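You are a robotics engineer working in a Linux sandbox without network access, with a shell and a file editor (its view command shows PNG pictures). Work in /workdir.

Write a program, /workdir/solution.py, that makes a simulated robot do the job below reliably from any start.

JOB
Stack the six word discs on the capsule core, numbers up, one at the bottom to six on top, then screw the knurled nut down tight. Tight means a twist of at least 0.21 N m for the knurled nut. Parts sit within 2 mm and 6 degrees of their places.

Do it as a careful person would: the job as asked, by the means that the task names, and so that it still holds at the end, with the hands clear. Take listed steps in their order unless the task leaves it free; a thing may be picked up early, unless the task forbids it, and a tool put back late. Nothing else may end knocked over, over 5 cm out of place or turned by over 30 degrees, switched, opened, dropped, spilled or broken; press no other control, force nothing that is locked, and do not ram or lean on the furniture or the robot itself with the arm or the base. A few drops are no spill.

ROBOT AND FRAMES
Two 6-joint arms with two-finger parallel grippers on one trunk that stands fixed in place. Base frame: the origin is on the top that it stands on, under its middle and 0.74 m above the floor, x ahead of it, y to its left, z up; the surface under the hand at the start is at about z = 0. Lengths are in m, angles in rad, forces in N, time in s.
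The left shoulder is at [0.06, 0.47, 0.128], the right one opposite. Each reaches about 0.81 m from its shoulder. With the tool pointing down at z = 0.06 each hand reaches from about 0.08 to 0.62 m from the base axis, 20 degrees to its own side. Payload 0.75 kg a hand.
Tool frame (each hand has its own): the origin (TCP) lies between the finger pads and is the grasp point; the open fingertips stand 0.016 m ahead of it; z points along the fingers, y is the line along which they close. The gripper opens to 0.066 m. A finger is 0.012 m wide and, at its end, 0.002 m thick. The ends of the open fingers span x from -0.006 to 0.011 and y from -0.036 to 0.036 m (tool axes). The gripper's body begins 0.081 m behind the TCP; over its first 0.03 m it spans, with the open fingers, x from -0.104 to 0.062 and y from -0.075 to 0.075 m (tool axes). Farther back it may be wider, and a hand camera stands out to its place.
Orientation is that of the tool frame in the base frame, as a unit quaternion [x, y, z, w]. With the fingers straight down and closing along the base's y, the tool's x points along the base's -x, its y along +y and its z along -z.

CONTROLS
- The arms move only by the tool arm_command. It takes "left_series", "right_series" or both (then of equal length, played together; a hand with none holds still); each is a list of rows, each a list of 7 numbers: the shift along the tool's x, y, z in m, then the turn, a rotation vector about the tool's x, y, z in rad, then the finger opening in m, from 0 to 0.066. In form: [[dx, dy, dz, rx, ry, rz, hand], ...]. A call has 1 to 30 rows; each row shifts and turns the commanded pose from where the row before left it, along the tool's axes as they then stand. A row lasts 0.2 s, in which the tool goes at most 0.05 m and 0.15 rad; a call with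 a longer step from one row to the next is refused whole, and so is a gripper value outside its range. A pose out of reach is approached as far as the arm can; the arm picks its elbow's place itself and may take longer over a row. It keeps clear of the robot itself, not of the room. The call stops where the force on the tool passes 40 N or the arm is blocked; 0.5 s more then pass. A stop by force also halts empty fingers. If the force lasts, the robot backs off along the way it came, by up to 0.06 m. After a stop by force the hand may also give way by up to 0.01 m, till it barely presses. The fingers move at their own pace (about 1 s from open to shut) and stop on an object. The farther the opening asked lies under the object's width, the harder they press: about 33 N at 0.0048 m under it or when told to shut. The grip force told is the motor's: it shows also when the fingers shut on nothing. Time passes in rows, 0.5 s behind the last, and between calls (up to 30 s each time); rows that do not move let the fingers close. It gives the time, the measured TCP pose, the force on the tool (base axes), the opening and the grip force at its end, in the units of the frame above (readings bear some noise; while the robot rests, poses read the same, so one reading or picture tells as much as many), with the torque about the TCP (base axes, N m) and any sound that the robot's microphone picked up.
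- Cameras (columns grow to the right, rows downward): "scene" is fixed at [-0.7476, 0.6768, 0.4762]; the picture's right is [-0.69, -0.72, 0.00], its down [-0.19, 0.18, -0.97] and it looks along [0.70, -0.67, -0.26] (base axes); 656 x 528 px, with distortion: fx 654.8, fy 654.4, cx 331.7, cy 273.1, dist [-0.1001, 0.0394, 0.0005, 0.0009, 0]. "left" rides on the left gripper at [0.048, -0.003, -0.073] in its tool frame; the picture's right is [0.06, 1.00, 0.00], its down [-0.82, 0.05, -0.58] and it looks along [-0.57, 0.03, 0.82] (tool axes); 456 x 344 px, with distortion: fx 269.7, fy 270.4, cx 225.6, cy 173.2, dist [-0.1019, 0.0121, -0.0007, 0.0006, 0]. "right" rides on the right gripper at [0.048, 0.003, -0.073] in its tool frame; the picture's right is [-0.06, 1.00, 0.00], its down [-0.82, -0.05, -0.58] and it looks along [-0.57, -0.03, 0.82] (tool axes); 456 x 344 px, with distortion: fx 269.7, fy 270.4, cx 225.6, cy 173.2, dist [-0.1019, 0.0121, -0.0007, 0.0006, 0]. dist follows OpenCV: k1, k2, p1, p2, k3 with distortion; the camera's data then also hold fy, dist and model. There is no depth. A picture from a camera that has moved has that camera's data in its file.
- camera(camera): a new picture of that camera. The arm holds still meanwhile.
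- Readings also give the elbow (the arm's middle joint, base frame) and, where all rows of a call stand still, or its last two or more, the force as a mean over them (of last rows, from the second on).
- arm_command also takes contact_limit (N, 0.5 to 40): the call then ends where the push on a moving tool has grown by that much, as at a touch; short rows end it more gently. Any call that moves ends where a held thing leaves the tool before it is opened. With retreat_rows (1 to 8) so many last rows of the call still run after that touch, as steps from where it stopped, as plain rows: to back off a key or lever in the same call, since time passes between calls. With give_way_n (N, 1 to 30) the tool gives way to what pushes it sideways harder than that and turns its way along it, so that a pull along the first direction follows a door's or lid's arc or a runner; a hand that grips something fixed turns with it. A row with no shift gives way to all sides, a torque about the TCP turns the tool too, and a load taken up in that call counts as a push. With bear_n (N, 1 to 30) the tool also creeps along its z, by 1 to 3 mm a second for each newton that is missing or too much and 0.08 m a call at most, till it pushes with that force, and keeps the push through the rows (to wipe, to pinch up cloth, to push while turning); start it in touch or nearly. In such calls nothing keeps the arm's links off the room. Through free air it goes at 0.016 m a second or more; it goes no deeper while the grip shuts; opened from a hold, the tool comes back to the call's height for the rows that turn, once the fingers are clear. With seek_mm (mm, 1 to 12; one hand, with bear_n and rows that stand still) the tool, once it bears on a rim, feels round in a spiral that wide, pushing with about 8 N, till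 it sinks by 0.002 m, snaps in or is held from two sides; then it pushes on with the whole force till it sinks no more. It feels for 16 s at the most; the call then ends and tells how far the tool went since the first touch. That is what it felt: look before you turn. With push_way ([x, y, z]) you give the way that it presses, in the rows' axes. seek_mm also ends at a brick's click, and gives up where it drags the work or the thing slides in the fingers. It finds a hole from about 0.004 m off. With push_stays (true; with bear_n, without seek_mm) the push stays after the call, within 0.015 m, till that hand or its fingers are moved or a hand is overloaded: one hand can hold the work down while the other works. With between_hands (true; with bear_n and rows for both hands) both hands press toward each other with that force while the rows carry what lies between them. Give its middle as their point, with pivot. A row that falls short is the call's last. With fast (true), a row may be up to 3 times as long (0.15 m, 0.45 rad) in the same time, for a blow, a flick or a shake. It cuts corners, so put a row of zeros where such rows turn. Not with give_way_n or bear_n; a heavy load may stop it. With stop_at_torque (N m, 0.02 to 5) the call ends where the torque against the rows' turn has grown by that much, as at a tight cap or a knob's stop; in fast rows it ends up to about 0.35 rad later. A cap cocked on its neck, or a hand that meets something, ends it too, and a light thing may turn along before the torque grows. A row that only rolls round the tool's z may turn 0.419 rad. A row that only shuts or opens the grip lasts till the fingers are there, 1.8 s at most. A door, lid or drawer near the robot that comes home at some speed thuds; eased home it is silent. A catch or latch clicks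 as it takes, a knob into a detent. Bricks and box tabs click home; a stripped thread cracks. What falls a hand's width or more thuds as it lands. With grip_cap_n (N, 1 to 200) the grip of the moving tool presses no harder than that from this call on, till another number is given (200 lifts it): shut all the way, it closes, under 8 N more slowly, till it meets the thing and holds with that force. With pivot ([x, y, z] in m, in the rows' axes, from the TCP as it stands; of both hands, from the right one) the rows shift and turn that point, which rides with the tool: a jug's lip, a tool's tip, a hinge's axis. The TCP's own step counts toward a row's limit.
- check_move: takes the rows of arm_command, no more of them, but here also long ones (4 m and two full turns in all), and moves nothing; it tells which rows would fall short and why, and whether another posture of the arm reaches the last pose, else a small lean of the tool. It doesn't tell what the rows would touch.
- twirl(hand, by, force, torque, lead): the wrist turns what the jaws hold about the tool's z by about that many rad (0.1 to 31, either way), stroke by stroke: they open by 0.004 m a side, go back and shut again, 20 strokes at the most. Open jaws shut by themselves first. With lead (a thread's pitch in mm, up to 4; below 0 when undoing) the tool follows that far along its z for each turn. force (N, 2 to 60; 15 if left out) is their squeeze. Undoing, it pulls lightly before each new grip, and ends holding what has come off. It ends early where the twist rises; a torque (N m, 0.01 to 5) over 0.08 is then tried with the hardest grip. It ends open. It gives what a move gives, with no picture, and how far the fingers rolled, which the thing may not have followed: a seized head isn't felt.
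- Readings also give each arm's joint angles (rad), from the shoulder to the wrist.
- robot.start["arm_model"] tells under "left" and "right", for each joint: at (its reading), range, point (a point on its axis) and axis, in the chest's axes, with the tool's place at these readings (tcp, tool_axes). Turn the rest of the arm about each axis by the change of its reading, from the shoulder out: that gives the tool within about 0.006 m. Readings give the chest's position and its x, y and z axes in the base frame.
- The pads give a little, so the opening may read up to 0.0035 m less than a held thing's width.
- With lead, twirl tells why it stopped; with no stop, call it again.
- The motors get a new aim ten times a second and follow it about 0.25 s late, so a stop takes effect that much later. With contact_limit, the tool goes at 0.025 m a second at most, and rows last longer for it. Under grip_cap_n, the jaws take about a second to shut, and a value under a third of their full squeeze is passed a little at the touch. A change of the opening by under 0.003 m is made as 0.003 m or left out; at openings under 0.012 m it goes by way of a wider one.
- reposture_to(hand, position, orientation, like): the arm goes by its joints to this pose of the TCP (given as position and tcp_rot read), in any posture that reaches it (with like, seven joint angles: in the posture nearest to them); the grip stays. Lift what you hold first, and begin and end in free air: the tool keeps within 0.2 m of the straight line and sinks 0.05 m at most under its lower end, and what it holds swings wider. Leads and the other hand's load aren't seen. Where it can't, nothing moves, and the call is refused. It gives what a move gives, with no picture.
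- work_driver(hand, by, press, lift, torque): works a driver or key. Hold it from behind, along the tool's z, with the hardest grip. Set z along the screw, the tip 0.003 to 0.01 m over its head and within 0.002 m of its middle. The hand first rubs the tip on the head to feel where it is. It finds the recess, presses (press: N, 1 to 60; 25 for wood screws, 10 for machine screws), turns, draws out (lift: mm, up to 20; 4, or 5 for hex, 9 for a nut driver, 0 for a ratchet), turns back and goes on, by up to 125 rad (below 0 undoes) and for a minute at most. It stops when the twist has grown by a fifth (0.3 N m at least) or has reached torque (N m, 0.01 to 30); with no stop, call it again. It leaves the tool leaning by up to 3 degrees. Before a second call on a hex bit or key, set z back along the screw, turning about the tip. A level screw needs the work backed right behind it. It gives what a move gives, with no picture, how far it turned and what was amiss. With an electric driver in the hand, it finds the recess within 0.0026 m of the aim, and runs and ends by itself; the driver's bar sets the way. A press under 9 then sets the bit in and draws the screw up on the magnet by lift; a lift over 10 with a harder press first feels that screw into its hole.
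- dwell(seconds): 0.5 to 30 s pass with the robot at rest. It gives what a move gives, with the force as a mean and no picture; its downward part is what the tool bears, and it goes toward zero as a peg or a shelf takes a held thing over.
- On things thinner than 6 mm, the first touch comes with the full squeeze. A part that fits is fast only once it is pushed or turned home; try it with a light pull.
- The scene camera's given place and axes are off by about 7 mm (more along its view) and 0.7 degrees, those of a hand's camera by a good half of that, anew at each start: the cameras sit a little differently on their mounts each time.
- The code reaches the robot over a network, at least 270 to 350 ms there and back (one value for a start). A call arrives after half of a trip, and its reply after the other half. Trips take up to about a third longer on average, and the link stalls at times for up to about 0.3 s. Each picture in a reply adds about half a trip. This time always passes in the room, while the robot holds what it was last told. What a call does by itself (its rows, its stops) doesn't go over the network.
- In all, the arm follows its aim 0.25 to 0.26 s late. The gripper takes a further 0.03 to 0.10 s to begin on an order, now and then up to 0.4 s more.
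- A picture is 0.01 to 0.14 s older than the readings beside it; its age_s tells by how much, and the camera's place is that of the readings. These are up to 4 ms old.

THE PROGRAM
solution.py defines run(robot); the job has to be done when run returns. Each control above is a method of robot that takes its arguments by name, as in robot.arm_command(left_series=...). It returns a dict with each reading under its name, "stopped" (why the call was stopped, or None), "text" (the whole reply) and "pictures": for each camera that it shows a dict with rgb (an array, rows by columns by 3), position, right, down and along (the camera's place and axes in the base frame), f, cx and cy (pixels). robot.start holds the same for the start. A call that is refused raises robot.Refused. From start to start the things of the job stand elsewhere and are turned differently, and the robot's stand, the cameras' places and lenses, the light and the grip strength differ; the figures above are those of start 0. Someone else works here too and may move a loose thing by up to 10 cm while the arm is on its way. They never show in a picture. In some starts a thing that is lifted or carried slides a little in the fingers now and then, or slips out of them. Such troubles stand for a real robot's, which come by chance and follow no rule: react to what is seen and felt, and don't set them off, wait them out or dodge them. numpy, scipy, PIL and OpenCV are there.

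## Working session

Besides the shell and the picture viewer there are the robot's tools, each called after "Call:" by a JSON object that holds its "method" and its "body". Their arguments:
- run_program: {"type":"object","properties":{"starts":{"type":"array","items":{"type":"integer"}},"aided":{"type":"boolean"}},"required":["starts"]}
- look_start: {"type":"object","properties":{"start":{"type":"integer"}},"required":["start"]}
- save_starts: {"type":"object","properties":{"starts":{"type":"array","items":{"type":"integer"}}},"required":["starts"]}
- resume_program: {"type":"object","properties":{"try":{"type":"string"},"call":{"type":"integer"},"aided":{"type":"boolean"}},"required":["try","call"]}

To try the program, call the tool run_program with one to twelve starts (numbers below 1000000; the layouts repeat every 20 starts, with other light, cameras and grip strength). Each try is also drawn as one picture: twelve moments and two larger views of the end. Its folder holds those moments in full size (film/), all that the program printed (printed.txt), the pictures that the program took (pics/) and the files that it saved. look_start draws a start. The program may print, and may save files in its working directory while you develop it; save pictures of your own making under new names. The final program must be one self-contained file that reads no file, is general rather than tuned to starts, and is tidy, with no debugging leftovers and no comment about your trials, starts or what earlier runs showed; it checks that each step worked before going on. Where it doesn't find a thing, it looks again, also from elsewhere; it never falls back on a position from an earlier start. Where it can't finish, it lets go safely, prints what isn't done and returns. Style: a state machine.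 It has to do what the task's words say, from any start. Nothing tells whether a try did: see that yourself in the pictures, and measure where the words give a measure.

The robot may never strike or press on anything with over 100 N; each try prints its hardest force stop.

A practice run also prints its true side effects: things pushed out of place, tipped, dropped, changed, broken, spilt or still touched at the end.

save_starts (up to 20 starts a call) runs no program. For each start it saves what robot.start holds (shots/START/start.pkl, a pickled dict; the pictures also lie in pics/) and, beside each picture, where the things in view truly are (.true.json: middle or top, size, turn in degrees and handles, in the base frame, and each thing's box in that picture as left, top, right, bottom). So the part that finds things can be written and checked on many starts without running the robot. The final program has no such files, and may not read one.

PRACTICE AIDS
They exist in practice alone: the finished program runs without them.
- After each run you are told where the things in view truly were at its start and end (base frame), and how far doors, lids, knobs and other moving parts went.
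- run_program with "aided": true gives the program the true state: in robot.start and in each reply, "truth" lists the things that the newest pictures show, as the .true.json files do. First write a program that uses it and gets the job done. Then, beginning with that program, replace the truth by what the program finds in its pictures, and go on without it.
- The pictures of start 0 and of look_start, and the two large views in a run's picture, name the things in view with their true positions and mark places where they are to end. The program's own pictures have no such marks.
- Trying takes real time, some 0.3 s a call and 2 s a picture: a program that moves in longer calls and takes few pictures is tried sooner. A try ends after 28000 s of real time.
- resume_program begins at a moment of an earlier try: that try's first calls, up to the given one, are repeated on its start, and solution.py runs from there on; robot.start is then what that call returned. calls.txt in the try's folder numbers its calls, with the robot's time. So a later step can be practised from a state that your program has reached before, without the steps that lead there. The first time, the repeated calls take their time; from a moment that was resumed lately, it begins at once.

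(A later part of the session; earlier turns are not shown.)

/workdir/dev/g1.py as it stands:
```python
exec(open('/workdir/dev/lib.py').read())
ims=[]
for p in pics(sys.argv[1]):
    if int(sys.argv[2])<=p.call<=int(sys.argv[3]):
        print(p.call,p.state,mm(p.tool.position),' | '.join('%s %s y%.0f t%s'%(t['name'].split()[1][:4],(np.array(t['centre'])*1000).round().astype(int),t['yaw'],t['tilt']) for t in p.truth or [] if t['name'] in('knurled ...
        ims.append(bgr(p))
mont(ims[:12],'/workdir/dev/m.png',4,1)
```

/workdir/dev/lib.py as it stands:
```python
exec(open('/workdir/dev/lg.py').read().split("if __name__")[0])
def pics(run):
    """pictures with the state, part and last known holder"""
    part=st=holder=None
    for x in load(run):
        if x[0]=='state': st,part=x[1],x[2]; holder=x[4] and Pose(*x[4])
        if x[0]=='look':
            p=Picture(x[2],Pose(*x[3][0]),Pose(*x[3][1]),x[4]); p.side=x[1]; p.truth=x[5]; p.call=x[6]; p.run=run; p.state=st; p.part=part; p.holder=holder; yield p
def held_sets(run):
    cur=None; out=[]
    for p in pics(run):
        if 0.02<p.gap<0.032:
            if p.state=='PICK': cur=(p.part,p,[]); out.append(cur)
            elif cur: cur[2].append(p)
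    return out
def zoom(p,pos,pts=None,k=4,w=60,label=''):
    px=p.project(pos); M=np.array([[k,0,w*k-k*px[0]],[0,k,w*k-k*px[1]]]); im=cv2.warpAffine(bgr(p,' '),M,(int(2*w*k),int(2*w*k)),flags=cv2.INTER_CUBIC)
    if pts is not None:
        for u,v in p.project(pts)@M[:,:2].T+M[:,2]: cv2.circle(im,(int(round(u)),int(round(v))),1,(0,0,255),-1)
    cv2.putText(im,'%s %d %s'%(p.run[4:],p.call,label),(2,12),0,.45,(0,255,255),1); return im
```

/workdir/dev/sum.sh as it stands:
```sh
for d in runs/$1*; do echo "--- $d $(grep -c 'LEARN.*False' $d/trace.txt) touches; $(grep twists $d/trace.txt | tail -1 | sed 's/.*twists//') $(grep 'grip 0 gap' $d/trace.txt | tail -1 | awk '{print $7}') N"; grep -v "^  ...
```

Call:
{"method": "run_program", "body": {"starts": [114,116,120,121,122,123,124,125,126,127,128,129]}}

```text
start 114: the program ran to its end; ended at 697 s after 466 calls; force stops 0; side effects: none; picture: runs/041_start114/film.png
truly, at the start (base frame, m): word disc middle [0.11, 0.128, 0.019], turned -56.0 degrees; word disc middle [0.185, 0.089, 0.019], turned -74.0 degrees; word disc middle [0.091, 0.186, 0.019], turned -65.0 degrees; word disc middle [0.148, 0.204, 0.019], turned -92.0 degrees; word disc middle [0.128, 0.071, 0.019], turned -47.0 degrees; word disc middle [0.167, 0.147, 0.019], turned -83.0 degrees; knurled nut middle [0.072, -0.201, 0.007], turned 11.0 degrees; capsule core middle [0.235, 0.0, 0.028], turned -90.0 degrees; capsule leaflet middle [0.429, 0.072, 0.133], turned -85.0 degrees; disc stand middle [0.138, 0.138, 0.01], turned -72.0 degrees
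truly, at the end (base frame, m): word disc middle [0.235, 0.0, 0.024], turned -59.0 degrees; word disc middle [0.235, 0.0, 0.029], turned -70.0 degrees; word disc middle [0.235, 0.0, 0.032], turned -91.0 degrees; word disc middle [0.235, 0.0, 0.035], turned -52.0 degrees; word disc middle [0.235, 0.0, 0.038], turned -89.0 degrees; knurled nut middle [0.235, 0.0, 0.047], turned 71.0 degrees; boxed capsule kit middle [0.523, -0.467, 0.066], turned -89.0 degrees; disc stand middle [0.138, 0.138, 0.01], turned -72.0 degrees; boxed capsule kit middle [0.527, -0.47, 0.022], turned -90.0 degrees; capsule leaflet middle [0.429, 0.072, 0.133], turned -85.0 degrees; boxed capsule kit middle [0.532, -0.593, 0.022], turned -88.0 degrees; capsule core middle [0.235, 0.0, 0.028], turned -92.0 degrees
FIND_PART, the knurled nut: it is nowhere to be seen
Done: six discs are stacked and the nut has taken a twist of about 0.31 N m.

start 116: the program ran to its end; ended at 1333 s after 802 calls; force stops 0; side effects: none; picture: runs/041_start116/film.png
truly, at the start (base frame, m): word disc middle [0.13, 0.109, 0.019], turned -70.0 degrees; word disc middle [0.194, 0.053, 0.019], turned -88.0 degrees; word disc middle [0.126, 0.168, 0.019], turned -79.0 degrees; word disc middle [0.186, 0.173, 0.019], turned -106.0 degrees; word disc middle [0.134, 0.049, 0.019], turned -61.0 degrees; word disc middle [0.19, 0.113, 0.019], turned -97.0 degrees; knurled nut middle [0.33, -0.16, 0.007], turned -115.0 degrees; capsule core middle [0.285, -0.05, 0.028], turned -90.0 degrees; capsule leaflet middle [0.519, -0.08, 0.133], turned -94.0 degrees; disc stand middle [0.16, 0.111, 0.01], turned -86.0 degrees
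truly, at the end (base frame, m): word disc middle [0.285, -0.049, 0.023], turned -70.0 degrees; word disc middle [0.285, -0.05, 0.026], turned -85.0 degrees; word disc middle [0.285, -0.05, 0.029], turned -71.0 degrees; word disc middle [0.285, -0.05, 0.032], turned -104.0 degrees; word disc middle [0.285, -0.05, 0.035], turned -61.0 degrees; word disc middle [0.285, -0.05, 0.038], turned -92.0 degrees; knurled nut middle [0.488, 0.536, 0.014], turned 71.0 degrees; disc stand middle [0.16, 0.111, 0.01], turned -86.0 degrees; capsule core middle [0.285, -0.05, 0.028], turned -90.0 degrees; boxed capsule kit middle [0.573, -0.517, 0.066], turned -89.0 degrees; boxed capsule kit middle [0.577, -0.52, 0.022], turned -90.0 degrees; capsule leaflet middle [0.519, -0.08, 0.133], turned -94.0 degrees
THREAD_DISC, disc 6: it catches on the core's tip
RUN_DOWN, the knurled nut: it does not show on the core
FIND_PART, the knurled nut: it is nowhere to be seen
FIND_PART, the knurled nut: it is nowhere to be seen
FIND_PART, the knurled nut: it is nowhere to be seen
FIND_PART, the knurled nut: it is nowhere to be seen
FIND_PART, the knurled nut: it is nowhere to be seen
FIND_PART, the knurled nut: it is nowhere to be seen
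FIND_PART, the knurled nut: it is nowhere to be seen
FIND_PART, the knurled nut: it is nowhere to be seen
FIND_PART, the knurled nut: it is nowhere to be seen
Not done: screwing the knurled nut down tight

start 120: the program ran to its end; ended at 683 s after 436 calls; force stops 0; side effects: none; picture: runs/041_start120/film.png
truly, at the start (base frame, m): word disc middle [0.131, 0.087, 0.019], turned -76.0 degrees; word disc middle [0.189, 0.025, 0.019], turned -94.0 degrees; word disc middle [0.134, 0.147, 0.019], turned -85.0 degrees; word disc middle [0.194, 0.145, 0.019], turned -112.0 degrees; word disc middle [0.129, 0.027, 0.019], turned -67.0 degrees; word disc middle [0.191, 0.085, 0.019], turned -103.0 degrees; knurled nut middle [0.052, -0.247, 0.007], turned 81.0 degrees; capsule leaflet middle [0.381, -0.201, 0.133], turned -85.0 degrees; disc stand middle [0.161, 0.086, 0.01], turned -92.0 degrees; boxed capsule kit middle [0.473, -0.617, 0.066], turned -89.0 degrees
truly, at the end (base frame, m): word disc middle [0.185, -0.15, 0.024], turned -80.0 degrees; word disc middle [0.185, -0.15, 0.026], turned -98.0 degrees; word disc middle [0.185, -0.15, 0.029], turned -93.0 degrees; word disc middle [0.185, -0.15, 0.032], turned -114.0 degrees; word disc middle [0.185, -0.15, 0.035], turned -75.0 degrees; word disc middle [0.185, -0.15, 0.038], turned -111.0 degrees; knurled nut middle [0.185, -0.15, 0.047], turned 128.0 degrees; capsule leaflet middle [0.381, -0.201, 0.133], turned -85.0 degrees; capsule core middle [0.185, -0.15, 0.028], turned -92.0 degrees; boxed capsule kit middle [0.473, -0.617, 0.066], turned -89.0 degrees; disc stand middle [0.161, 0.086, 0.01], turned -92.0 degrees; boxed capsule kit middle [0.477, -0.62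, 0.022], turned -90.0 degrees
Done: six discs are stacked and the nut has taken a twist of about 0.25 N m.

start 121: the program ran to its end; ended at 582 s after 401 calls; force stops 0; side effects: none; picture: runs/041_start121/film.png
truly, at the start (base frame, m): word disc middle [0.22, 0.175, 0.019], turned -85.0 degrees; word disc middle [0.267, 0.105, 0.019], turned -103.0 degrees; word disc middle [0.231, 0.234, 0.019], turned -94.0 degrees; word disc middle [0.29, 0.223, 0.019], turned -121.0 degrees; word disc middle [0.208, 0.117, 0.019], turned -76.0 degrees; word disc middle [0.279, 0.164, 0.019], turned -112.0 degrees; knurled nut middle [0.269, -0.144, 0.007], turned 97.0 degrees; capsule core middle [0.285, -0.05, 0.028], turned -90.0 degrees; capsule leaflet middle [0.519, -0.158, 0.133], turned -82.0 degrees; disc stand middle [0.249, 0.17, 0.01], turned -101.0 degrees
truly, at the end (base frame, m): word disc middle [0.285, -0.05, 0.024], turned -86.0 degrees; word disc middle [0.285, -0.05, 0.026], turned -105.0 degrees; word disc middle [0.284, -0.05, 0.029], turned -97.0 degrees; word disc middle [0.285, -0.05, 0.032], turned -124.0 degrees; word disc middle [0.285, -0.05, 0.035], turned -78.0 degrees; word disc middle [0.285, -0.05, 0.038], turned -114.0 degrees; knurled nut middle [0.285, -0.05, 0.047], turned 147.0 degrees; disc stand middle [0.249, 0.17, 0.01], turned -101.0 degrees; capsule leaflet middle [0.519, -0.158, 0.133], turned -82.0 degrees; capsule core middle [0.285, -0.05, 0.028], turned -92.0 degrees; boxed capsule kit middle [0.573, -0.517, 0.066], turned -89.0 degrees; boxed capsule kit middle [0.577, -0.52, 0.022], turned -90.0 degrees
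Done: six discs are stacked and the nut has taken a twist of about 0.31 N m.

start 122: the program ran to its end; ended at 629 s after 400 calls; force stops 0; side effects: none; picture: runs/041_start122/film.png
truly, at the start (base frame, m): word disc middle [0.109, 0.188, 0.019], turned -76.0 degrees; word disc middle [0.167, 0.126, 0.019], turned -94.0 degrees; word disc middle [0.111, 0.248, 0.019], turned -85.0 degrees; word disc middle [0.171, 0.246, 0.019], turned -112.0 degrees; word disc middle [0.107, 0.128, 0.019], turned -67.0 degrees; word disc middle [0.169, 0.186, 0.019], turned -103.0 degrees; knurled nut middle [0.141, -0.074, 0.007], turned 158.0 degrees; boxed capsule kit middle [0.473, -0.467, 0.066], turned -89.0 degrees; boxed capsule kit middle [0.477, -0.47, 0.022], turned -90.0 degrees; boxed capsule kit middle [0.482, -0.593, 0.022], turned -88.0 degrees; disc stand middle [0.139, 0.187, 0.01], turned -92.0 degrees; capsule leaflet middle [0.376, 0.049, 0.133], turned -94.0 degrees
truly, at the end (base frame, m): word disc middle [0.185, 0.0, 0.024], turned -76.0 degrees; word disc middle [0.185, 0.0, 0.026], turned -96.0 degrees; word disc middle [0.185, 0.0, 0.029], turned -86.0 degrees; word disc middle [0.185, 0.0, 0.032], turned -100.0 degrees; word disc middle [0.185, 0.0, 0.035], turned -71.0 degrees; word disc middle [0.185, 0.0, 0.038], turned -105.0 degrees; knurled nut middle [0.185, 0.0, 0.047], turned -112.0 degrees; boxed capsule kit middle [0.473, -0.467, 0.066], turned -89.0 degrees; disc stand middle [0.139, 0.187, 0.01], turned -92.0 degrees; boxed capsule kit middle [0.477, -0.47, 0.022], turned -90.0 degrees; boxed capsule kit middle [0.482, -0.593, 0.022], turned -88.0 degrees; capsule leaflet middle [0.376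, 0.049, 0.133], turned -94.0 degrees; capsule core middle [0.185, 0.0, 0.028], turned -92.0 degrees
Done: six discs are stacked and the nut has taken a twist of about 0.34 N m.

start 123: the program ran to its end; ended at 640 s after 419 calls; force stops 0; side effects: none; picture: runs/041_start123/film.png
truly, at the start (base frame, m): word disc middle [0.227, 0.238, 0.019], turned -56.0 degrees; word disc middle [0.302, 0.199, 0.019], turned -74.0 degrees; word disc middle [0.208, 0.295, 0.019], turned -65.0 degrees; word disc middle [0.265, 0.314, 0.019], turned -92.0 degrees; word disc middle [0.245, 0.181, 0.019], turned -47.0 degrees; word disc middle [0.284, 0.256, 0.019], turned -83.0 degrees; knurled nut middle [0.231, -0.139, 0.007], turned -151.0 degrees; boxed capsule kit middle [0.523, -0.417, 0.066], turned -89.0 degrees; boxed capsule kit middle [0.527, -0.42, 0.022], turned -90.0 degrees; boxed capsule kit middle [0.532, -0.543, 0.022], turned -88.0 degrees; disc stand middle [0.255, 0.247, 0.01], turned -72.0 degrees; capsule leaflet middle [0.464, 0.116, 0.133], turned -86.0 degrees
truly, at the end (base frame, m): word disc middle [0.235, 0.051, 0.024], turned -151.0 degrees; word disc middle [0.235, 0.051, 0.026], turned 150.0 degrees; word disc middle [0.235, 0.051, 0.029], turned 149.0 degrees; word disc middle [0.235, 0.051, 0.032], turned 119.0 degrees; word disc middle [0.235, 0.051, 0.035], turned 149.0 degrees; word disc middle [0.235, 0.05, 0.038], turned -36.0 degrees; knurled nut middle [0.235, 0.05, 0.047], turned -97.0 degrees; disc stand middle [0.255, 0.248, 0.01], turned -72.0 degrees; boxed capsule kit middle [0.523, -0.417, 0.066], turned -89.0 degrees; boxed capsule kit middle [0.527, -0.42, 0.022], turned -90.0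 degrees; capsule leaflet middle [0.464, 0.116, 0.133], turned -86.0 degrees; boxed capsule kit middle [0.532, -0.543, 0.022], turned -88.0 degrees; capsule core middle [0.235, 0.05, 0.028], turned -90.0 degrees
Done: six discs are stacked and the nut has taken a twist of about 0.27 N m.

start 124: the program ran to its end; ended at 619 s after 409 calls; force stops 0; side effects: none; picture: runs/041_start124/film.png
truly, at the start (base frame, m): word disc middle [0.22, 0.106, 0.019], turned -72.0 degrees; word disc middle [0.281, 0.048, 0.019], turned -90.0 degrees; word disc middle [0.218, 0.166, 0.019], turned -81.0 degrees; word disc middle [0.278, 0.168, 0.019], turned -108.0 degrees; word disc middle [0.221, 0.046, 0.019], turned -63.0 degrees; word disc middle [0.28, 0.108, 0.019], turned -99.0 degrees; knurled nut middle [0.253, -0.286, 0.007], turned -116.0 degrees; capsule core middle [0.285, -0.1, 0.028], turned -90.0 degrees; disc stand middle [0.25, 0.107, 0.01], turned -88.0 degrees; capsule leaflet middle [0.508, -0.033, 0.133], turned -87.0 degrees
truly, at the end (base frame, m): word disc middle [0.285, -0.1, 0.024], turned -79.0 degrees; word disc middle [0.285, -0.1, 0.026], turned -98.0 degrees; word disc middle [0.285, -0.1, 0.029], turned -81.0 degrees; word disc middle [0.285, -0.1, 0.032], turned -105.0 degrees; word disc middle [0.285, -0.1, 0.035], turned -67.0 degrees; word disc middle [0.285, -0.1, 0.038], turned -106.0 degrees; knurled nut middle [0.285, -0.1, 0.047], turned -57.0 degrees; capsule core middle [0.285, -0.1, 0.028], turned -92.0 degrees; disc stand middle [0.25, 0.106, 0.01], turned -88.0 degrees; boxed capsule kit middle [0.573, -0.567, 0.066], turned -89.0 degrees; boxed capsule kit middle [0.577, -0.57,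 0.022], turned -90.0 degrees
Done: six discs are stacked and the nut has taken a twist of about 0.34 N m.

start 125: the program ran to its end; ended at 554 s after 367 calls; force stops 0; side effects: none; picture: runs/041_start125/film.png
truly, at the start (base frame, m): word disc middle [0.208, -0.022, 0.019], turned -44.0 degrees; word disc middle [0.29, -0.044, 0.019], turned -62.0 degrees; word disc middle [0.178, 0.03, 0.019], turned -53.0 degrees; word disc middle [0.231, 0.06, 0.019], turned -80.0 degrees; word disc middle [0.238, -0.074, 0.019], turned -35.0 degrees; word disc middle [0.26, 0.008, 0.019], turned -71.0 degrees; knurled nut middle [0.372, -0.236, 0.007], turned 162.0 degrees; disc stand middle [0.234, -0.007, 0.01], turned -60.0 degrees; capsule core middle [0.285, -0.15, 0.028], turned -90.0 degrees; capsule leaflet middle [0.526, -0.24, 0.133], turned -97.0 degrees
truly, at the end (base frame, m): word disc middle [0.285, -0.149, 0.024], turned -46.0 degrees; word disc middle [0.286, -0.15, 0.026], turned -64.0 degrees; word disc middle [0.285, -0.149, 0.029], turned -68.0 degrees; word disc middle [0.285, -0.15, 0.032], turned -81.0 degrees; word disc middle [0.285, -0.15, 0.035], turned -41.0 degrees; word disc middle [0.285, -0.15, 0.038], turned -18.0 degrees; knurled nut middle [0.285, -0.15, 0.047], turned -137.0 degrees; capsule core middle [0.285, -0.15, 0.028], turned -92.0 degrees; capsule leaflet middle [0.526, -0.24, 0.133], turned -97.0 degrees; disc stand middle [0.234, -0.007, 0.01], turned -60.0 degrees
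Done: six discs are stacked and the nut has taken a twist of about 0.34 N m.

start 126: the program ran to its end; ended at 677 s after 465 calls; force stops 0; side effects: none; picture: runs/041_start126/film.png
truly, at the start (base frame, m): word disc middle [0.196, 0.103, 0.019], turned -99.0 degrees; word disc middle [0.226, 0.024, 0.019], turned -117.0 degrees; word disc middle [0.221, 0.158, 0.019], turned -108.0 degrees; word disc middle [0.276, 0.133, 0.019], turned -135.0 degrees; word disc middle [0.171, 0.049, 0.019], turned -90.0 degrees; word disc middle [0.251, 0.078, 0.019], turned -126.0 degrees; knurled nut middle [0.19, -0.129, 0.007], turned 6.0 degrees; capsule core middle [0.285, -0.05, 0.028], turned -90.0 degrees; capsule leaflet middle [0.46, 0.061, 0.133], turned -87.0 degrees; disc stand middle [0.223, 0.091, 0.01], turned -115.0 degrees
truly, at the end (base frame, m): word disc middle [0.285, -0.05, 0.024], turned -100.0 degrees; word disc middle [0.285, -0.05, 0.026], turned -116.0 degrees; word disc middle [0.285, -0.05, 0.029], turned -108.0 degrees; word disc middle [0.285, -0.05, 0.032], turned -139.0 degrees; word disc middle [0.285, -0.05, 0.035], turned -90.0 degrees; word disc middle [0.285, -0.051, 0.038], turned -125.0 degrees; knurled nut middle [0.285, -0.05, 0.047], turned 73.0 degrees; disc stand middle [0.224, 0.091, 0.01], turned -115.0 degrees; capsule core middle [0.285, -0.05, 0.028], turned -92.0 degrees; boxed capsule kit middle [0.573, -0.517, 0.066], turned -89.0 degrees; capsule leaflet middle [0.46, 0.061, 0.133], turned -87.0 degrees; boxed capsule kit middle [0.577, -0.52, 0.022], turned -90.0 degrees
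RUN_DOWN, the knurled nut: the fingers do not come to rest around it
Done: six discs are stacked and the nut has taken a twist of about 0.35 N m.

start 127: the program ran to its end; ended at 686 s after 434 calls; force stops 0; side effects: none; picture: runs/041_start127/film.png
truly, at the start (base frame, m): word disc middle [0.197, 0.117, 0.019], turned -67.0 degrees; word disc middle [0.264, 0.064, 0.019], turned -85.0 degrees; word disc middle [0.19, 0.176, 0.019], turned -76.0 degrees; word disc middle [0.25, 0.184, 0.019], turned -103.0 degrees; word disc middle [0.204, 0.057, 0.019], turned -58.0 degrees; word disc middle [0.257, 0.124, 0.019], turned -94.0 degrees; knurled nut middle [0.238, -0.355, 0.007], turned -22.0 degrees; disc stand middle [0.227, 0.12, 0.01], turned -83.0 degrees; capsule leaflet middle [0.484, -0.015, 0.133], turned -100.0 degrees; capsule core middle [0.235, -0.1, 0.028], turned -90.0 degrees; boxed capsule kit middle [0.523, -0.567, 0.066], turned -89.0 degrees; boxed capsule kit middle [0.527, -0.57, 0.022], turned -90.0 degrees
truly, at the end (base frame, m): word disc middle [0.235, -0.1, 0.024], turned -70.0 degrees; word disc middle [0.235, -0.1, 0.026], turned -86.0 degrees; word disc middle [0.235, -0.1, 0.029], turned -80.0 degrees; word disc middle [0.235, -0.1, 0.032], turned -110.0 degrees; word disc middle [0.235, -0.1, 0.035], turned -60.0 degrees; word disc middle [0.235, -0.1, 0.038], turned -99.0 degrees; knurled nut middle [0.235, -0.1, 0.047], turned -14.0 degrees; disc stand middle [0.227, 0.12, 0.01], turned -83.0 degrees; capsule core middle [0.235, -0.1, 0.028], turned -91.0 degrees; boxed capsule kit middle [0.523, -0.567, 0.066], turned -89.0 degrees; boxed capsule kit middle [0.527, -0.57, 0.022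], turned -90.0 degrees
Done: six discs are stacked and the nut has taken a twist of about 0.31 N m.

start 128: the program ran to its end; ended at 684 s after 453 calls; force stops 0; side effects: none; picture: runs/041_start128/film.png
truly, at the start (base frame, m): word disc middle [0.183, 0.178, 0.019], turned -93.0 degrees; word disc middle [0.22, 0.102, 0.019], turned -111.0 degrees; word disc middle [0.202, 0.235, 0.019], turned -102.0 degrees; word disc middle [0.258, 0.216, 0.019], turned -129.0 degrees; word disc middle [0.163, 0.121, 0.019], turned -84.0 degrees; word disc middle [0.239, 0.159, 0.019], turned -120.0 degrees; knurled nut middle [0.287, -0.267, 0.007], turned 88.0 degrees; capsule leaflet middle [0.446, 0.008, 0.133], turned -98.0 degrees; capsule core middle [0.235, -0.05, 0.028], turned -90.0 degrees; disc stand middle [0.211, 0.169, 0.01], turned -109.0 degrees
truly, at the end (base frame, m): word disc middle [0.235, -0.05, 0.024], turned -95.0 degrees; word disc middle [0.235, -0.05, 0.026], turned -108.0 degrees; word disc middle [0.235, -0.05, 0.029], turned -109.0 degrees; word disc middle [0.235, -0.05, 0.032], turned -134.0 degrees; word disc middle [0.235, -0.05, 0.035], turned -84.0 degrees; word disc middle [0.235, -0.05, 0.038], turned -123.0 degrees; knurled nut middle [0.235, -0.05, 0.047], turned 141.0 degrees; disc stand middle [0.211, 0.169, 0.01], turned -109.0 degrees; boxed capsule kit middle [0.523, -0.517, 0.066], turned -89.0 degrees; boxed capsule kit middle [0.527, -0.52, 0.022], turned -90.0 degrees; capsule core middle [0.235, -0.05, 0.028], turned -92.0 degrees; boxed capsule kit middle [0.532, -0.643, 0.022], turned -88.0 degrees
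Done: six discs are stacked and the nut has taken a twist of about 0.25 N m.

start 129: the program ran to its end; ended at 666 s after 458 calls; force stops 0; side effects: none; picture: runs/041_start129/film.png
truly, at the start (base frame, m): word disc middle [0.213, 0.169, 0.019], turned -97.0 degrees; word disc middle [0.244, 0.09, 0.019], turned -115.0 degrees; word disc middle [0.236, 0.224, 0.019], turned -106.0 degrees; word disc middle [0.291, 0.2, 0.019], turned -133.0 degrees; word disc middle [0.189, 0.114, 0.019], turned -88.0 degrees; word disc middle [0.268, 0.145, 0.019], turned -124.0 degrees; knurled nut middle [0.258, -0.238, 0.007], turned -11.0 degrees; capsule core middle [0.335, -0.05, 0.028], turned -90.0 degrees; disc stand middle [0.24, 0.157, 0.01], turned -113.0 degrees; capsule leaflet middle [0.561, -0.092, 0.133], turned -87.0 degrees
truly, at the end (base frame, m): word disc middle [0.335, -0.05, 0.024], turned -107.0 degrees; word disc middle [0.335, -0.05, 0.026], turned -117.0 degrees; word disc middle [0.335, -0.05, 0.029], turned -101.0 degrees; word disc middle [0.335, -0.05, 0.032], turned -137.0 degrees; word disc middle [0.335, -0.05, 0.035], turned -107.0 degrees; word disc middle [0.336, -0.05, 0.038], turned -151.0 degrees; knurled nut middle [0.335, -0.05, 0.047], turned 50.0 degrees; disc stand middle [0.24, 0.157, 0.01], turned -113.0 degrees; capsule core middle [0.335, -0.05, 0.028], turned -91.0 degrees; boxed capsule kit middle [0.623, -0.517, 0.066], turned -89.0 degrees; capsule leaflet middle [0.561, -0.092, 0.133], turned -87.0 degrees
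Done: six discs are stacked and the nut has taken a twist of about 0.30 N m.
```

```bash
cd /workdir && sh dev/sum.sh 041 && python dev/seat.py 041; cat dev/seat.py
```

```text
--- runs/041_start114 2 touches;  [22. 31.] 33.7 N
FIND_PART, the knurled nut: it is nowhere to be seen
PREP1 FIND1 FIND1 PICK1 CARR1 ALIG1 THRE1 ALIG1 ALIG1 THRE1 INSP1 ok2 FIND3 PICK3 CARR3 ALIG3 THRE3 ALIG3 THRE3 INSP3 ok4 ok5 ok6 FIND7 RECO7 INSP7 FIND7 PICK7 CARR7 ALIG7 SEAT7 RUN+ TIGH7 TIGH7 INSP7 FINI7 
--- runs/041_start116 0 touches;  25.9 N
THREAD_DISC, disc 6: it catches on the core's tip
RUN_DOWN, the knurled nut: it does not show on the core
FIND_PART, the knurled nut: it is nowhere to be seen
FIND_PART, the knurled nut: it is nowhere to be seen
FIND_PART, the knurled nut: it is nowhere to be seen
FIND_PART, the knurled nut: it is nowhere to be seen
FIND_PART, the knurled nut: it is nowhere to be seen
FIND_PART, the knurled nut: it is nowhere to be seen
FIND_PART, the knurled nut: it is nowhere to be seen
FIND_PART, the knurled nut: it is nowhere to be seen
FIND_PART, the knurled nut: it is nowhere to be seen
Not done: screwing the knurled nut down tight
PREP1 FIND1 ok1 ok2 ok3 ok4 ok5 FIND6 PICK6 CARR6 ALIG6 THRE6 RECO6 CARR6 SET_6 ok6 FIND7 PICK7 CARR7 ALIG7 SEAT7 RUN+ RECO7 INSP7 FIND7 RECO7 INSP7 FIND7 RECO7 INSP7 FIND7 RECO7 INSP7 FIND7 RECO7 INSP7 FIND7 RECO7 INSP7 FIND7 RECO7 INSP7 FIND7 RECO7 INSP7 FIND7 RECO7 INSP7 FIND7 FINI7 
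--- runs/041_start120 0 touches;  [23. 22. 25. 18.] 24.1 N
PREP1 FIND1 ok1 ok2 ok3 ok4 ok5 ok6 FIND7 PICK7 CARR7 ALIG7 SEAT7 RUN+ TIGH7 TIGH7 TIGH7 TIGH7 INSP7 FINI7 
--- runs/041_start121 0 touches;  [31. 26.] 27.8 N
PREP1 FIND1 ok1 ok2 ok3 ok4 ok5 ok6 FIND7 PICK7 CARR7 ALIG7 SEAT7 RUN+ TIGH7 TIGH7 INSP7 FINI7 
--- runs/041_start122 1 touches;  [31. 34.] 32.9 N
PREP1 FIND1 FIND1 PICK1 CARR1 ALIG1 THRE1 ALIG1 THRE1 INSP1 ok2 ok3 ok4 ok5 ok6 FIND7 PICK7 CARR7 ALIG7 SEAT7 RUN+ TIGH7 TIGH7 INSP7 FINI7 
--- runs/041_start123 0 touches;  [10. 15. 16. 27.] 22.7 N
PREP1 FIND1 ok1 ok2 ok3 ok4 ok5 ok6 FIND7 PICK7 CARR7 ALIG7 SEAT7 RUN+ TIGH7 TIGH7 TIGH7 TIGH7 INSP7 FINI7 
--- runs/041_start124 0 touches;  [28. 34.] 32.5 N
PREP1 FIND1 ok1 ok2 ok3 ok4 ok5 ok6 FIND7 PICK7 CARR7 ALIG7 SEAT7 RUN+ TIGH7 TIGH7 INSP7 FINI7 
--- runs/041_start125 0 touches;  [31. 34.] 32.0 N
PREP1 FIND1 ok1 ok2 ok3 ok4 ok5 ok6 FIND7 PICK7 CARR7 ALIG7 SEAT7 RUN+ TIGH7 TIGH7 INSP7 FINI7 
--- runs/041_start126 0 touches;  [35. 24.] 29.6 N
RUN_DOWN, the knurled nut: the fingers do not come to rest around it
PREP1 FIND1 ok1 ok2 ok3 ok4 ok5 ok6 FIND7 PICK7 CARR7 ALIG7 SEAT7 RUN+ RECO7 INSP7 RUN+ TIGH7 TIGH7 INSP7 FINI7 
--- runs/041_start127 0 touches;  [27. 31.] 24.2 N
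PREP1 FIND1 ok1 ok2 ok3 ok4 ok5 ok6 FIND7 PICK7 CARR7 ALIG7 SEAT7 RUN+ TIGH7 TIGH7 INSP7 FINI7 
--- runs/041_start128 0 touches;  [23. 24. 25. 22.] 19.6 N
PREP1 FIND1 ok1 ok2 ok3 ok4 ok5 ok6 FIND7 PICK7 CARR7 ALIG7 SEAT7 RUN+ TIGH7 TIGH7 TIGH7 TIGH7 INSP7 FINI7 
--- runs/041_start129 0 touches;  [24. 30.] 28.3 N
PREP1 FIND1 ok1 ok2 ok3 ok4 ok5 ok6 FIND7 PICK7 CARR7 ALIG7 SEAT7 RUN+ TIGH7 TIGH7 INSP7 FINI7 
114  1 | e [0.1 0. 0.5] F [ 0.1 -1. 7.9]              | e [0.1 0.3 0.2]      | [ 1.3 -0.1 4.8]  [ 1.3 -0.1 4.7]  |  [ 0.5 -0.5 61. ]
116  1 | e [0.2 1.6 0.5] F [1. 3. 7.1]                | e [0.3 1.8 1.4]      | [ 2.3 -0.3 1.1]  [ 2.2 -0.1 0.6]  |  None
120  2 | e [0.5 0.7 1.5] F [ 0.6 -1.2 7.6]            | e [ 0.6 2.2 -1.3]    | [ 3.7 -0.4 6.2]  [ 2.4 -0.5 8.9]  |  [ 0.5 0.4 60.9]
121  1 | e [ 0.4 -0.9 -0.3] F [0.3 1.9 7.5]           | e [ 0.1 -0.2 -1.1]   | [ 2.4 -0.4 4.6]  [ 2. -0.1 5.2]   |  [-0.3 0.1 61.2]
122  1 | e [0. 0.8 0.2] F [ 0.6 -3.3 8.7]             | e [0.5 1.1 0.9]      | [ 1.4 -0.2 3.5]  [1.5 0.2 3.1]    |  [ 0.8 -0.5 61.3]
123  1 | e [ 0. -0.8 0.7] F [1.8 6.6 7.1]             | e [ 0.1 -0.3 1.7]    | [2.9 0. 2.7]     [ 2.9 -0.3 2.7]  |  [ 0.7 -0.5 61.7]
124  1 | e [ 0.5 -0.5 -0.8] F [1.2 0.8 7. ]           | e [-0.2 -1.1 -0.2]   | [ 0.8 -0.3 4.7]  [1.3 0.3 4.2]    |  [ 0.6 1. 61.2]
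125  1 | e [-0.5 -0. -1.3] F [-1.3 -1.1 8.3]          | e [-0.9 -0.3 -0.4]   | [ 2. -0.3 8.8]   [2.5 0.3 7.9]    |  [-0.5 0.2 60.3]
126  1 | e [ 0.4 -0.8 0.6] F [-4.9 -7.7 7.6]          | e [ 0.4 -0.1 0.8]    | [ 0.8 -0.2 3.8]  [0.5 0. 4.1]     |  [ 1.3 -0.2 61.2]
127  1 | e [-0.1 -0.3 1.7] F [-1.1 -3.2 7.5]          | e [-0.1 1.1 -1.6]    | [ 3.1 -0. 1.7]   [ 1.6 -0.1 5.1]  |  [-0.3 -0.9 59.8]
128  3 | e [ 1.2 1.6 -0.5] F [1.7 2. 7.2]             | e [-0.1 -0.7 -0.5]   | [-1. -0.2 4.7]   [-1.7 0.4 4.7]   |  [-0.2 0.6 60.5]
129  1 | e [ 0.4 -0.3 -0.1] F [0.5 0.3 6.5]           | e [ 0.6 0.6 -1. ]    | [ 2.1 -0.2 3.6]  [ 1.4 -0.3 4.6]  |  [ 1.2 0.2 61.3]
import glob,re,sys
for f in sorted(sum((glob.glob(f'/workdir/runs/{a}*/trace.txt') for a in sys.argv[1:]),[])):
    L=open(f).read().split('\n')
    for i,l in enumerate(L):
        if l.startswith('== SEAT_NUT'):
            j=i+1
            while not L[j].startswith('=='): j+=1
            B=L[i:j]
            es=[k for k,x in enumerate(B) if '  e [' in x]
            held=[k for k,x in enumerate(B) if ' held ' in x]
            if not held: continue
            pre=[x for x in L[i-6:i] if ' held ' in x][-1]
            g=lambda x: re.sub(r'\s+',' ',x.split('] ',1)[1]).strip()
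            nut=next((x for x in L[j:j+12] if ' nut s' in x),'] ?')
            roll=next((x for x in B if 'roll q7' in x),'] at [?] F')
            print(f.split('/')[-2][9:].ljust(4),len(held),'|',g(B[held[0]-1]).ljust(44),'|',g(B[es[-1]]).split('F')[0].ljust(20),'|',re.sub(r'\s+',' ',re.search(r'\[[^]]*\]',g(pre)).group(0)).ljust(16),re.sub(r'\s+',' ',re.search(r'\[[^]]*\]',g(B[held[-1]])).group(0)).ljust(16),'|',g(nut).split('holder')[-1])
```

```bash
cd /workdir && awk '/== FIND_PART part 7/{f=1} f' runs/041_start116/trace.txt | cut -c1-170 | head -130
```

```text
== FIND_PART part 7 [309] t 426.6 cpu 24
   [309] arm right lean 0.00 target [ 340.8 -148.4   22.3]
== PICK part 7 [309] t 426.6 cpu 24
   [310] r -> [ 340.8 -146.9   75. ] err [ 4.1 -1.1 -0.5] [0.2 0.4 0.1] F [ 1.1 -0.3  2. ] gap 47.9
   [311] note 7[ 334 -158   14]
   [311] recognised [ 334.1 -158.3   14.4] ax [0. 0.] overturned False
   [311] yaw 0 crowding [0, 0, 0, 0, 0, 0, 0, 0, 0, 0, 0, 0, 1, 1, 1, 0, 0, 0]
   [312] r -> [ 334.1 -156.8   36.4] err [-1.   1.7  1.6] [0.  0.  0.3] F [0.7 0.8 2.7] gap 47.9
   [313] target s0.89 v1.00 [ 333.6 -157.3   15.6] ax [0. 0.] tool [ 2.2 -0.5 22.4] ax [-0.  0.]
   [314] r -> [ 333.6 -155.8   20.6] err [ 1.6  0.5 -0.7] [0.  0.  0.1] F [0.6 1.7 2.7] gap 47.9
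   [318] settle True miss [-1.   0.3  0.4] F [-2.  -3.8 -2.4]
   [319] target s0.90 v1.00 [ 333.8 -156.8   11.7] ax [0. 0.] tool [ 1.2 -1.2  9.3] ax [0.7 0.4]
   [323] settle True miss [-0.2  0.6 -1.1] F [2.2 3.1 0. ]
   [324] grip 0 gap 26.9 force 25.9 at [ 334.  -155.1   15.3]
   [325] held s0.93 v0.68 [1.9 0.2 1.5] ax [0.4 0.3]
== CARRY part 7 [325] t 447.4 cpu 25
   [326] r -> [290.6 -42.2  88.3] err [-4.6  0.5 -0. ] [-0.6  0.4 -0.1] F [-0.3 -0.3  1. ] gap 26.9
   [327] held s0.98 v0.66 [ 2.5 -0.3  0.5] ax [0.4 0.3]
   [327] holder s0.94 v0.65 [290.3 -43.5  -2.5] ax [0. 0.]
== ALIGN part 7 [327] t 451.9 cpu 25
   [328] r -> [290. -41.  75.] err [ 2.7 -1.8 -1.7] [ 0.4  0.1 -0.5] F [-0.2 -0.8  1.5] gap 26.9
   [328]     e [ 2.6 -1.8 13.3] F [-0.2 -0.8  1.5]
   [329]     e [ 2.4 -1.9 12.4] F [-0.8  0.3  2.6]
   [330] held s0.99 v0.66 [ 2.7 -0.3  0.5] ax [0.4 0.3]
   [330] holder s0.86 v0.65 [289.9 -44.1  -2. ] ax [0. 0.]
   [330]     e [ 2.9 -1.4 12. ] F [-0.8  0.3  2.6]
   [331]     e [-0.2 -0.5 10.4] F [0.5 0.9 1.7]
   [332]     e [-0.4 -0.6 10.1] F [-0.6 -1.2  1.4]
   [333]     e [-0.4 -0.9  6.7] F [-2.9 -6.5 -0.8]
   [334] held s0.99 v0.66 [ 2.3 -0.3  1.1] ax [0.4 0.3]
   [334] holder s0.91 v0.62 [290.1 -44.1  -2.5] ax [0. 0.]
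   [334]     e [-0.7 -0.6  6.4] F [-2.9 -6.5 -0.8]
== SEAT_NUT part 7 [334] t 459.4 cpu 25
   [334]     e [-0.7 -0.6  6.4] F [-2.9 -6.5 -0.8]
   [335]     e [-0.3  0.3  5.5] F [-2.2 -2.7 -0.1]
   [336]     e [-0.2  0.5  3.4] F [-2.3 -5.4  0.2]
   [337]     e [0.2 1.4 3.1] F [-1.2 -4.   1.1]
   [338]     e [0.2 1.4 0.9] F [0.5 1.2 2.3]
   [339]     e [0.1 1.3 0.7] F [-0.2  1.1  4.7]
   [340]     e [0.2 1.4 0.7] F [0.  1.5 5.8]
   [341]     e [0.2 1.6 0.5] F [1.  3.  7.1]
   [342] held s0.98 v0.65 [ 2.2 -0.1  0.6] ax [0.4 0.3]
   [342] holder s0.85 v0.63 [289.9 -44.1  -2.8] ax [0. 0.]
   [342]     e [0.3 1.8 1.4] F [1.  3.  7.1]
   [343] roll q7 2.692 lead 0.008 at [295.  -42.5  61.2] F [1.4 0.8 4.5] M [10.  2. -1.]
== RUN_DOWN part 7 [343] t 471.2 cpu 25
   [344] grip 66 gap 65.8 force 0.0 at [292.2 -41.7  60.5]
   [344] settle True miss [-2.8  0.8 -0.7] F [-0.7 -1.   1.5]
   [345] roll q7 -2.692 lead -0.002 at [290.1 -42.2  58.9] F [1.8 3.8 1.4] M [-18.   2.  -4.]
   [346] nut s0.99 v1.00 printed True in holder None  
RUN_DOWN, the knurled nut: it does not show on the core
== RECOVER part 7 [346] t 476.4 cpu 26
   [347] grip 66 gap 65.8 force 0.0 at [289.9 -42.3  58.6]
   [348] r -> [289.9 -42.3  90. ] err [-1.   1.7  4.9] [0.3 0.  0.4] F [ 3.5  7.4 -1.9] gap 65.8
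   [349] grip 66 gap 65.8 force 0.0 at [288.8 -40.6  95.1]
== INSPECT part 7 [349] t 485.8 cpu 26
   [350] r -> [289.9 -44.1 140. ] err [ 0.4 -1.4  0.2] [-0.3  0.1 -0.1] F [-0.2  2.2 -3.6] gap 65.8
   [351] holder s0.98 v0.74 [290.9 -42.6  -2.8] ax [-0.3 -0.5] tilt [ 3.   6.1 -0.1]
   [351] nut s1.00 v1.00 printed True in holder None  
   [351] plumb disc s1.00 v0.68 holder s0.97 v0.89 change [-0.4  0.6  0. ] tilt [ 2.6  6.7 -0.1]
   [351] note 
   [351] inspected s0.84 v0.53 top [-84.8 105.2 -23.3] False
== FIND_PART part 7 [351] t 487.5 cpu 27
   [352] r -> [ 260.  -112.2  170. ] err [ 1.1 -0.9  1.7] [ 0.1 -0.3  0.4] F [3.4 7.5 2.1] gap 65.8
   [353] note 
   [354] r -> [260.  -42.2 170. ] err [-0.3 -0.5 -0.4] [ 0.   0.2 -0.1] F [-2.7 -7.1 -2.2] gap 65.8
   [355] note 3[504  53 -15] 5[502  47   0]
   [356] r -> [ 260.  -218.4  170. ] err [-1.7  3.  -0.7] [ 0.7  0.2 -0.2] F [3.1 5.5 2.6] gap 65.8
   [357] note 
   [358] r -> [ 260.  -148.4  170. ] err [-0.2 -0.3 -0.7] [-0.4 -0.3  0.1] F [-2.5 -5.  -2.2] gap 65.8
   [359] note 
   [360] r -> [ 260.  -266.8  170. ] err [ 0.6 -1.   0.8] [0.4 0.6 0. ] F [2.6 4.4 1. ] gap 65.8
   [361] note 
   [362] r -> [ 260.  -196.8  170. ] err [0.9 0.7 0.1] [-0.6 -0.1  0.1] F [-1.8 -5.  -1.2] gap 65.8
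   [363] note 
   [364] r -> [220. -30. 200.] err [-4.   0.9 -0.5] [-0.2 -0.3 -0.2] F [-2.2 -8.  -4. ] gap 65.8
   [365] note 3[479  35  14]
   [366] r -> [ 220. -120.  200.] err [ 1.5 -0.1 -0.2] [ 0.3 -0.   0.1] F [1.4 4.3 0.5] gap 65.8
   [367] note 
   [368] r -> [ 220. -210.  200.] err [-1.8 -0.4  1.3] [ 0.3  0.3 -0.1] F [1.6 5.7 2.2] gap 65.8
   [369] note 
   [370] r -> [ 220. -300.  200.] err [ 1.6  0.7 -1.7] [0.4 0.1 0. ] F [1.7 4.5 1.5] gap 65.8
   [371] note 
   [372] r -> [ 220. -390.  200.] err [ 1.   0.2 -1.7] [0.4 0.1 0. ] F [2.9 3.1 1.3] gap 65.8
   [373] note 
   [374] r -> [ 220. -480.  200.] err [-2.3  0.   0.5] [0.6 0.9 0.2] F [ 0.6  0.5 -0.6] gap 65.8
   [375] note 
   [376] r -> [ 240. -380.  220.] err [-0.8  0.1  2.2] [-0.4 -1.3 -0.2] F [-1.4 -3.1 -2.5] gap 65.8
   [377] l -> [220.  30. 200.] err [ 1.9 -1.4 -2. ] [ 0.6 -0.7 -0.2] F [-3.8  9.1 -2.4] gap 65.8
   [378] note 
   [379] l -> [220. 120. 200.] err [ 1.8 -1.1 -1.8] [-0.4  0.1  0.1] F [ 3.5 -6.9  3. ] gap 65.8
   [380] note 3[480  39  14]
   [381] l -> [220. 210. 200.] err [-0.2  0.4 -1.1] [-0.1 -0.3  0.2] F [ 4.5 -5.5 -0.2] gap 65.8
   [382] note 
   [383] l -> [220. 300. 200.] err [-1.9  1.1  1.8] [-0.   0.2  0.1] F [ 2.4 -3.8  0.5] gap 65.8
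   [384] note 
   [385] l -> [220. 390. 200.] err [-4.3 -1.9 -0.6] [-0.4  0.2  0.1] F [ 3.4 -1.8  1.9] gap 65.8
   [386] note 
   [387] l -> [220. 480. 200.] err [ 0.3  0.9 -0.7] [-0.4  0.3  0.1] F [ 3.6 -0.1  2.3] gap 65.8
   [388] note 
FIND_PART, the knurled nut: it is nowhere to be seen
== RECOVER part 7 [388] t 551.3 cpu 37
   [389] grip 66 gap 65.8 force 0.0 at [220.1 481.  199.1]
   [390] l -> [220.1 481.  199.1] err [ 1.7 -0.6 -0.5] [ 0.1 -0.5 -0.4] F [ 3.8 -0.5  2.3] gap 65.8
   [391] grip 66 gap 65.8 force 0.1 at [221.7 480.4 198.5]
== INSPECT part 7 [391] t 556.4 cpu 37
   [392] l -> [288.7   5.3 130. ] err [ 0.1 -2.  -2.5] [ 0.4 -0.4  0.3] F [-4.9  9.6 -2.7] gap 65.8
   [393] holder s0.93 v0.66 [291.6 -41.    0.7] ax [0.9 0.7] tilt [-0.7 -4.9 -0. ]
   [393] nut s0.96 v1.00 printed True in holder None  
   [393] plumb disc s0.82 v0.69 holder s0.91 v0.75 change [-0.9  1.2  0. ] tilt [-1.5 -3.7  0. ]
   [393] note 
   [393] inspected s0.51 v1.00 top [-74.4  61.3  27.7] False
== FIND_PART part 7 [393] t 562.3 cpu 38
   [394] l -> [220.3 510.  170. ] err [-5.7 -0.5 -1.1] [-0.6 -0.1 -0.2] F [-0.5 -0.3 -3. ] gap 65.8
   [395] note 
   [396] l -> [220.3 440.  170. ] err [ 2.3 -2.9  0.1] [-0.2 -0.1  0.3] F [-3.7  1.1 -3. ] gap 65.8
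   [397] note 
   [398] l -> [240. 380. 220.] err [0.9 0.  0.9] [ 0.2 -0.1  0.1] F [-1.8  2.7 -3. ] gap 65.8
   [399] r -> [ 260.  -112.2  170. ] err [-1.9  2.5  0. ] [-0.2 -0.2  0. ] F [-2.6 -5.4 -2.1] gap 65.8
   [400] note 
   [401] r -> [260.  -42.2 170. ] err [-5.2  0.4 -2.3] [-0.1 -0.3  0.1] F [-2.7 -7.4 -1.9] gap 65.8
   [402] note 3[506  53 -15] 5[503  49   0]
   [403] r -> [ 260.  -218.4  170. ] err [5.9 0.1 2.7] [ 0.7 -0.1  0.1] F [3.4 4.8 0.9] gap 65.8
   [404] note 
   [405] r -> [ 260.  -148.4  170. ] err [-1.5  1.4 -2.1] [-0.3 -0.3 -0. ] F [-2.  -5.4 -0.9] gap 65.8
   [406] note 
   [407] r -> [ 260.  -266.8  170. ] err [-2.1 -0.8  2.4] [ 0.   0.1 -0.1] F [2.7 4.3 1.1] gap 65.8
   [408] note 
   [409] r -> [ 260.  -196.8  170. ] err [-0.8 -0.2 -0.2] [ 0.   0.4 -0.4] F [-2.6 -4.7 -1.2] gap 65.8
   [410] note 
```

```bash
cd /workdir && grep -l seek_mm dev/*.py runs/*/calls.txt runs/*/*.py 2>/dev/null | head -20; grep -h -i "seek\|since the first touch" runs/*/printed.txt runs/*/trace.txt 2>/dev/null | cut -c1-400 | head -20; ls runs/041_start116; python dev/g1.py 041_start116 325 351; cat dev/mkres.py dev/res.py | cut -c1-250 | head -60
```

```text
dev/p13.py
dev/p6.py
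dev/p7.py
dev/p9.py
runs/014_start21/solution.py
runs/015_start21/solution.py
runs/017_start21/solution.py
runs/018_start0/solution.py
runs/018_start13/solution.py
runs/018_start18/solution.py
runs/018_start5/solution.py
runs/028_start114/solution.py
runs/029_start116/solution.py
seek [285.7 -51.7  67. ] q7 -0.387 F [ 6.1 -1.3 11.4] M [-23.   1.   6.] gap 26.5 27.1 None t 290.7
[33] seek     [285.9 -47.7  67.4] q7 -0.414 lead -0.062 F [11.1  5.2  7.5] M [-14.  -6.  -7.] gap 26.7 27.1 None t 290.1
[27] seek     [287.4 -49.5  64.7] q7 -0.473 lead -0.000 F [-2.9  0.7  9.2] M [-19.  21.  -4.] gap 26.7 26.9 None t 283.1 []
   !![177] arm_command: stopped in row 2 (right hand): it sank and bears again, or is held from two sides; the commanded pose is now the measured one {'time': 254.8, 'the right tool went since the first touch': [0.0013, -0.0003, -0.0133]}
   [177] seek [[0.0013, -0.0003, -0.0133]] F [0.  1.  3.2]
   !![229] arm_command: stopped in row 2 (right hand): it sank and bears again, or is held from two sides; the commanded pose is now the measured one {'time': 338.9, 'the right tool went since the first touch': [-0.0012, -0.0006, -0.0115]}
   [229] seek [[-0.0012, -0.0006, -0.0115]] F [1.1 1.8 4. ]
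   !![36] arm_command: stopped in row 2 (left hand): it sank and bears again, or is held from two sides; the commanded pose is now the measured one {'time': 62.7, 'the left tool went since the first touch': [-0.0012, 0.0022, -0.0234]}
   [36] seek [[-0.0012, 0.0022, -0.0234]] F [ 0.8 -2.8  3.9]
   !![117] arm_command: stopped in row 2 (left hand): it sank and bears again, or is held from two sides; the commanded pose is now the measured one {'time': 175.1, 'the left tool went since the first touch': [-0.0031, 0.0044, -0.0133]}
   [117] seek [[-0.0031, 0.0044, -0.0133]] F [-2.2  4.2 -1.4]
   !![176] arm_command: stopped in row 2 (left hand): it sank and bears again, or is held from two sides; the commanded pose is now the measured one {'time': 257.4, 'the left tool went since the first touch': [-0.0008, 0.0013, -0.008]}
   [176] seek [[-0.0008, 0.0013, -0.008]] F [ 1.7 -1.7  3.6]
   [201] seek [[-0.0002, 0.0021, -0.0001]] F [  3.3 -13.1   8. ]
   !![72] arm_command: stopped in row 2 (right hand): it sank and bears again, or is held from two sides; the commanded pose is now the measured one {'time': 126.9, 'the right tool went since the first touch': [-0.0008, -0.0012, -0.0205]}
   [72] seek [[-0.0008, -0.0012, -0.0205]] F [-0.2  0.   5.3]
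   !![98] arm_command: stopped in row 2 (right hand): it sank and bears again, or is held from two sides; the commanded pose is now the measured one {'time': 170.3, 'the right tool went since the first touch': [-0.0002, -0.0023, -0.0142]}
   [98] seek [[-0.0002, -0.0023, -0.0142]] F [ 0.4 -0.3  2.1]
   !![126] arm_command: stopped in row 2 (right hand): it sank and bears again, or is held from two sides; the commanded pose is now the measured one {'time': 216.4, 'the right tool went since the first touch': [-0.0011, -0.0028, -0.0141]}
   [126] seek [[-0.0011, -0.0028, -0.0141]] F [0.3 0.2 3.1]
calls.txt
film
film.png
log.pkl
pics
printed.txt
solution.py
trace.txt
325 PICK [ 334.  -155.1   15.3] 
327 CARRY [286.  -41.7  88.3] 
330 ALIGN [292.5 -43.   72.4] 
334 ALIGN [289.3 -42.3  67.1] 
342 SEAT_NUT [290.1 -40.2  61.2] 
346 RUN_DOWN [290.1 -42.2  58.9] 
351 INSPECT [290.3 -45.5 140.2] 
# usage: mkres.py RUN CALL  -> dev/res.py with the state needed to resume
import sys,pickle,numpy as np
from scipy.spatial.transform import Rotation
run,call=sys.argv[1],int(sys.argv[2])
L=pickle.load(open(f'/workdir/runs/{run}/log.pkl','rb'))
st=L[0][1]
hold=[x for x in L if x[0]=='state' and x[3]<=call and x[4]][-1]
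out=f"MODEL={st['arm_model']!r}\nHOLDER=({hold[4][0].tolist()},{hold[4][1].tolist()})\nPART={hold[2]}\nMOUNT={{}}; TILT={{}}\n"
last=st; got={}
for x in L:
    if x[0] in('arm_command','reposture_to','dwell'): last=x[2]
    if x[0]=='look' and x[-1]<=call: got[x[1]]=(x,last)
for s,(l,r) in got.items():
    (cp,ca),(tp,ta)=l[3]
    out+=f"MOUNT['{s}']=({((cp-tp)@ta).tolist()},{(ta.T@ca).tolist()})\nTILT['{s}']={(ta@Rotation.from_quat(r[s+'_tcp_rot']).as_matrix().T).tolist()}\n"
out+='''
def resumed(robot,side='right'):
    robot.start=dict(robot.start); robot.start.setdefault('arm_model',MODEL); robot.start.setdefault('chest position',[0,0,.128])
    j=Job(robot); j.arms=[Arm(robot,s) for s in('left','right')]
    for a in j.arms:
        a.mount=Pose(*map(np.array,MOUNT[a.side])); a.mounts=[a.mount.position]*3; a.tilt=proper(np.array(TILT[a.side]))
        if a.gap<0.04: a.opening=0.0
    j.arm=j.arms[side=='right']; j.holder=Pose(*map(np.array,HOLDER)); j.part=PART
    return j
'''
open('/workdir/dev/res.py','w').write(out)
MODEL={'left': {'at': [-0.11572, -0.24627, 0.0, 1.468, -0.00227, 1.93243, -0.11659], 'range': [[-3.05433, 3.05433], [-1.81514, 1.22173], [0.0, 0.0], [0.03491, 3.10669], [-3.05433, 3.05433], [-1.8326, 2.19911], [-3.05433, 3.05433]], 'point': [[0.06, 0
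HOLDER=([0.1834845856174352, 0.0056999863775524144, 0.00429037855086381],[[0.9992719666549376, 0.0381514961380894, 1.919481128965203e-17], [-0.038151496138089463, 0.9992719666549367, -5.110633825759953e-18], [-6.331495061574897e-17, -1.03277434169178
PART=6
MOUNT={}; TILT={}
MOUNT['left']=([0.047472800707450045, -0.0037720253599063587, -0.06860431353750936],[[0.062235182780284504, -0.8164907056091764, -0.5739945205993997], [0.9980614822011791, 0.050772265200436456, 0.035992427436933615], [-0.0002444804510989677, -0.57512
TILT['left']=[[0.9968856248840756, -0.00027978079425260415, -0.07886046298490322], [-0.0009203118667106998, 0.9998843358608955, -0.015181170115768115], [0.0788555890571754, 0.01520646647722827, 0.9967700634809027]]
MOUNT['right']=([0.04695310428379571, -0.0015733025032642477, -0.07710048438556084],[[-0.05811406685008368, -0.8165180734293375, -0.5743874920272791], [0.9983094798834559, -0.04697342886776642, -0.03422980215002143], [0.0009683021061247057, -0.575405
TILT['right']=[[1.0000000000000002, -2.431330958810001e-19, -7.594893175111522e-19], [-2.431330958810001e-19, 0.9999999999999999, -1.1362110470778809e-18], [-7.594893175111522e-19, -1.1362110470778809e-18, 1.0]]

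def resumed(robot,side='right'):
    robot.start=dict(robot.start); robot.start.setdefault('arm_model',MODEL); robot.start.setdefault('chest position',[0,0,.128])
    j=Job(robot); j.arms=[Arm(robot,s) for s in('left','right')]
    for a in j.arms:
        a.mount=Pose(*map(np.array,MOUNT[a.side])); a.mounts=[a.mount.position]*3; a.tilt=proper(np.array(TILT[a.side]))
        if a.gap<0.04: a.opening=0.0
    j.arm=j.arms[side=='right']; j.holder=Pose(*map(np.array,HOLDER)); j.part=PART
    return j
SIDE='left'
```

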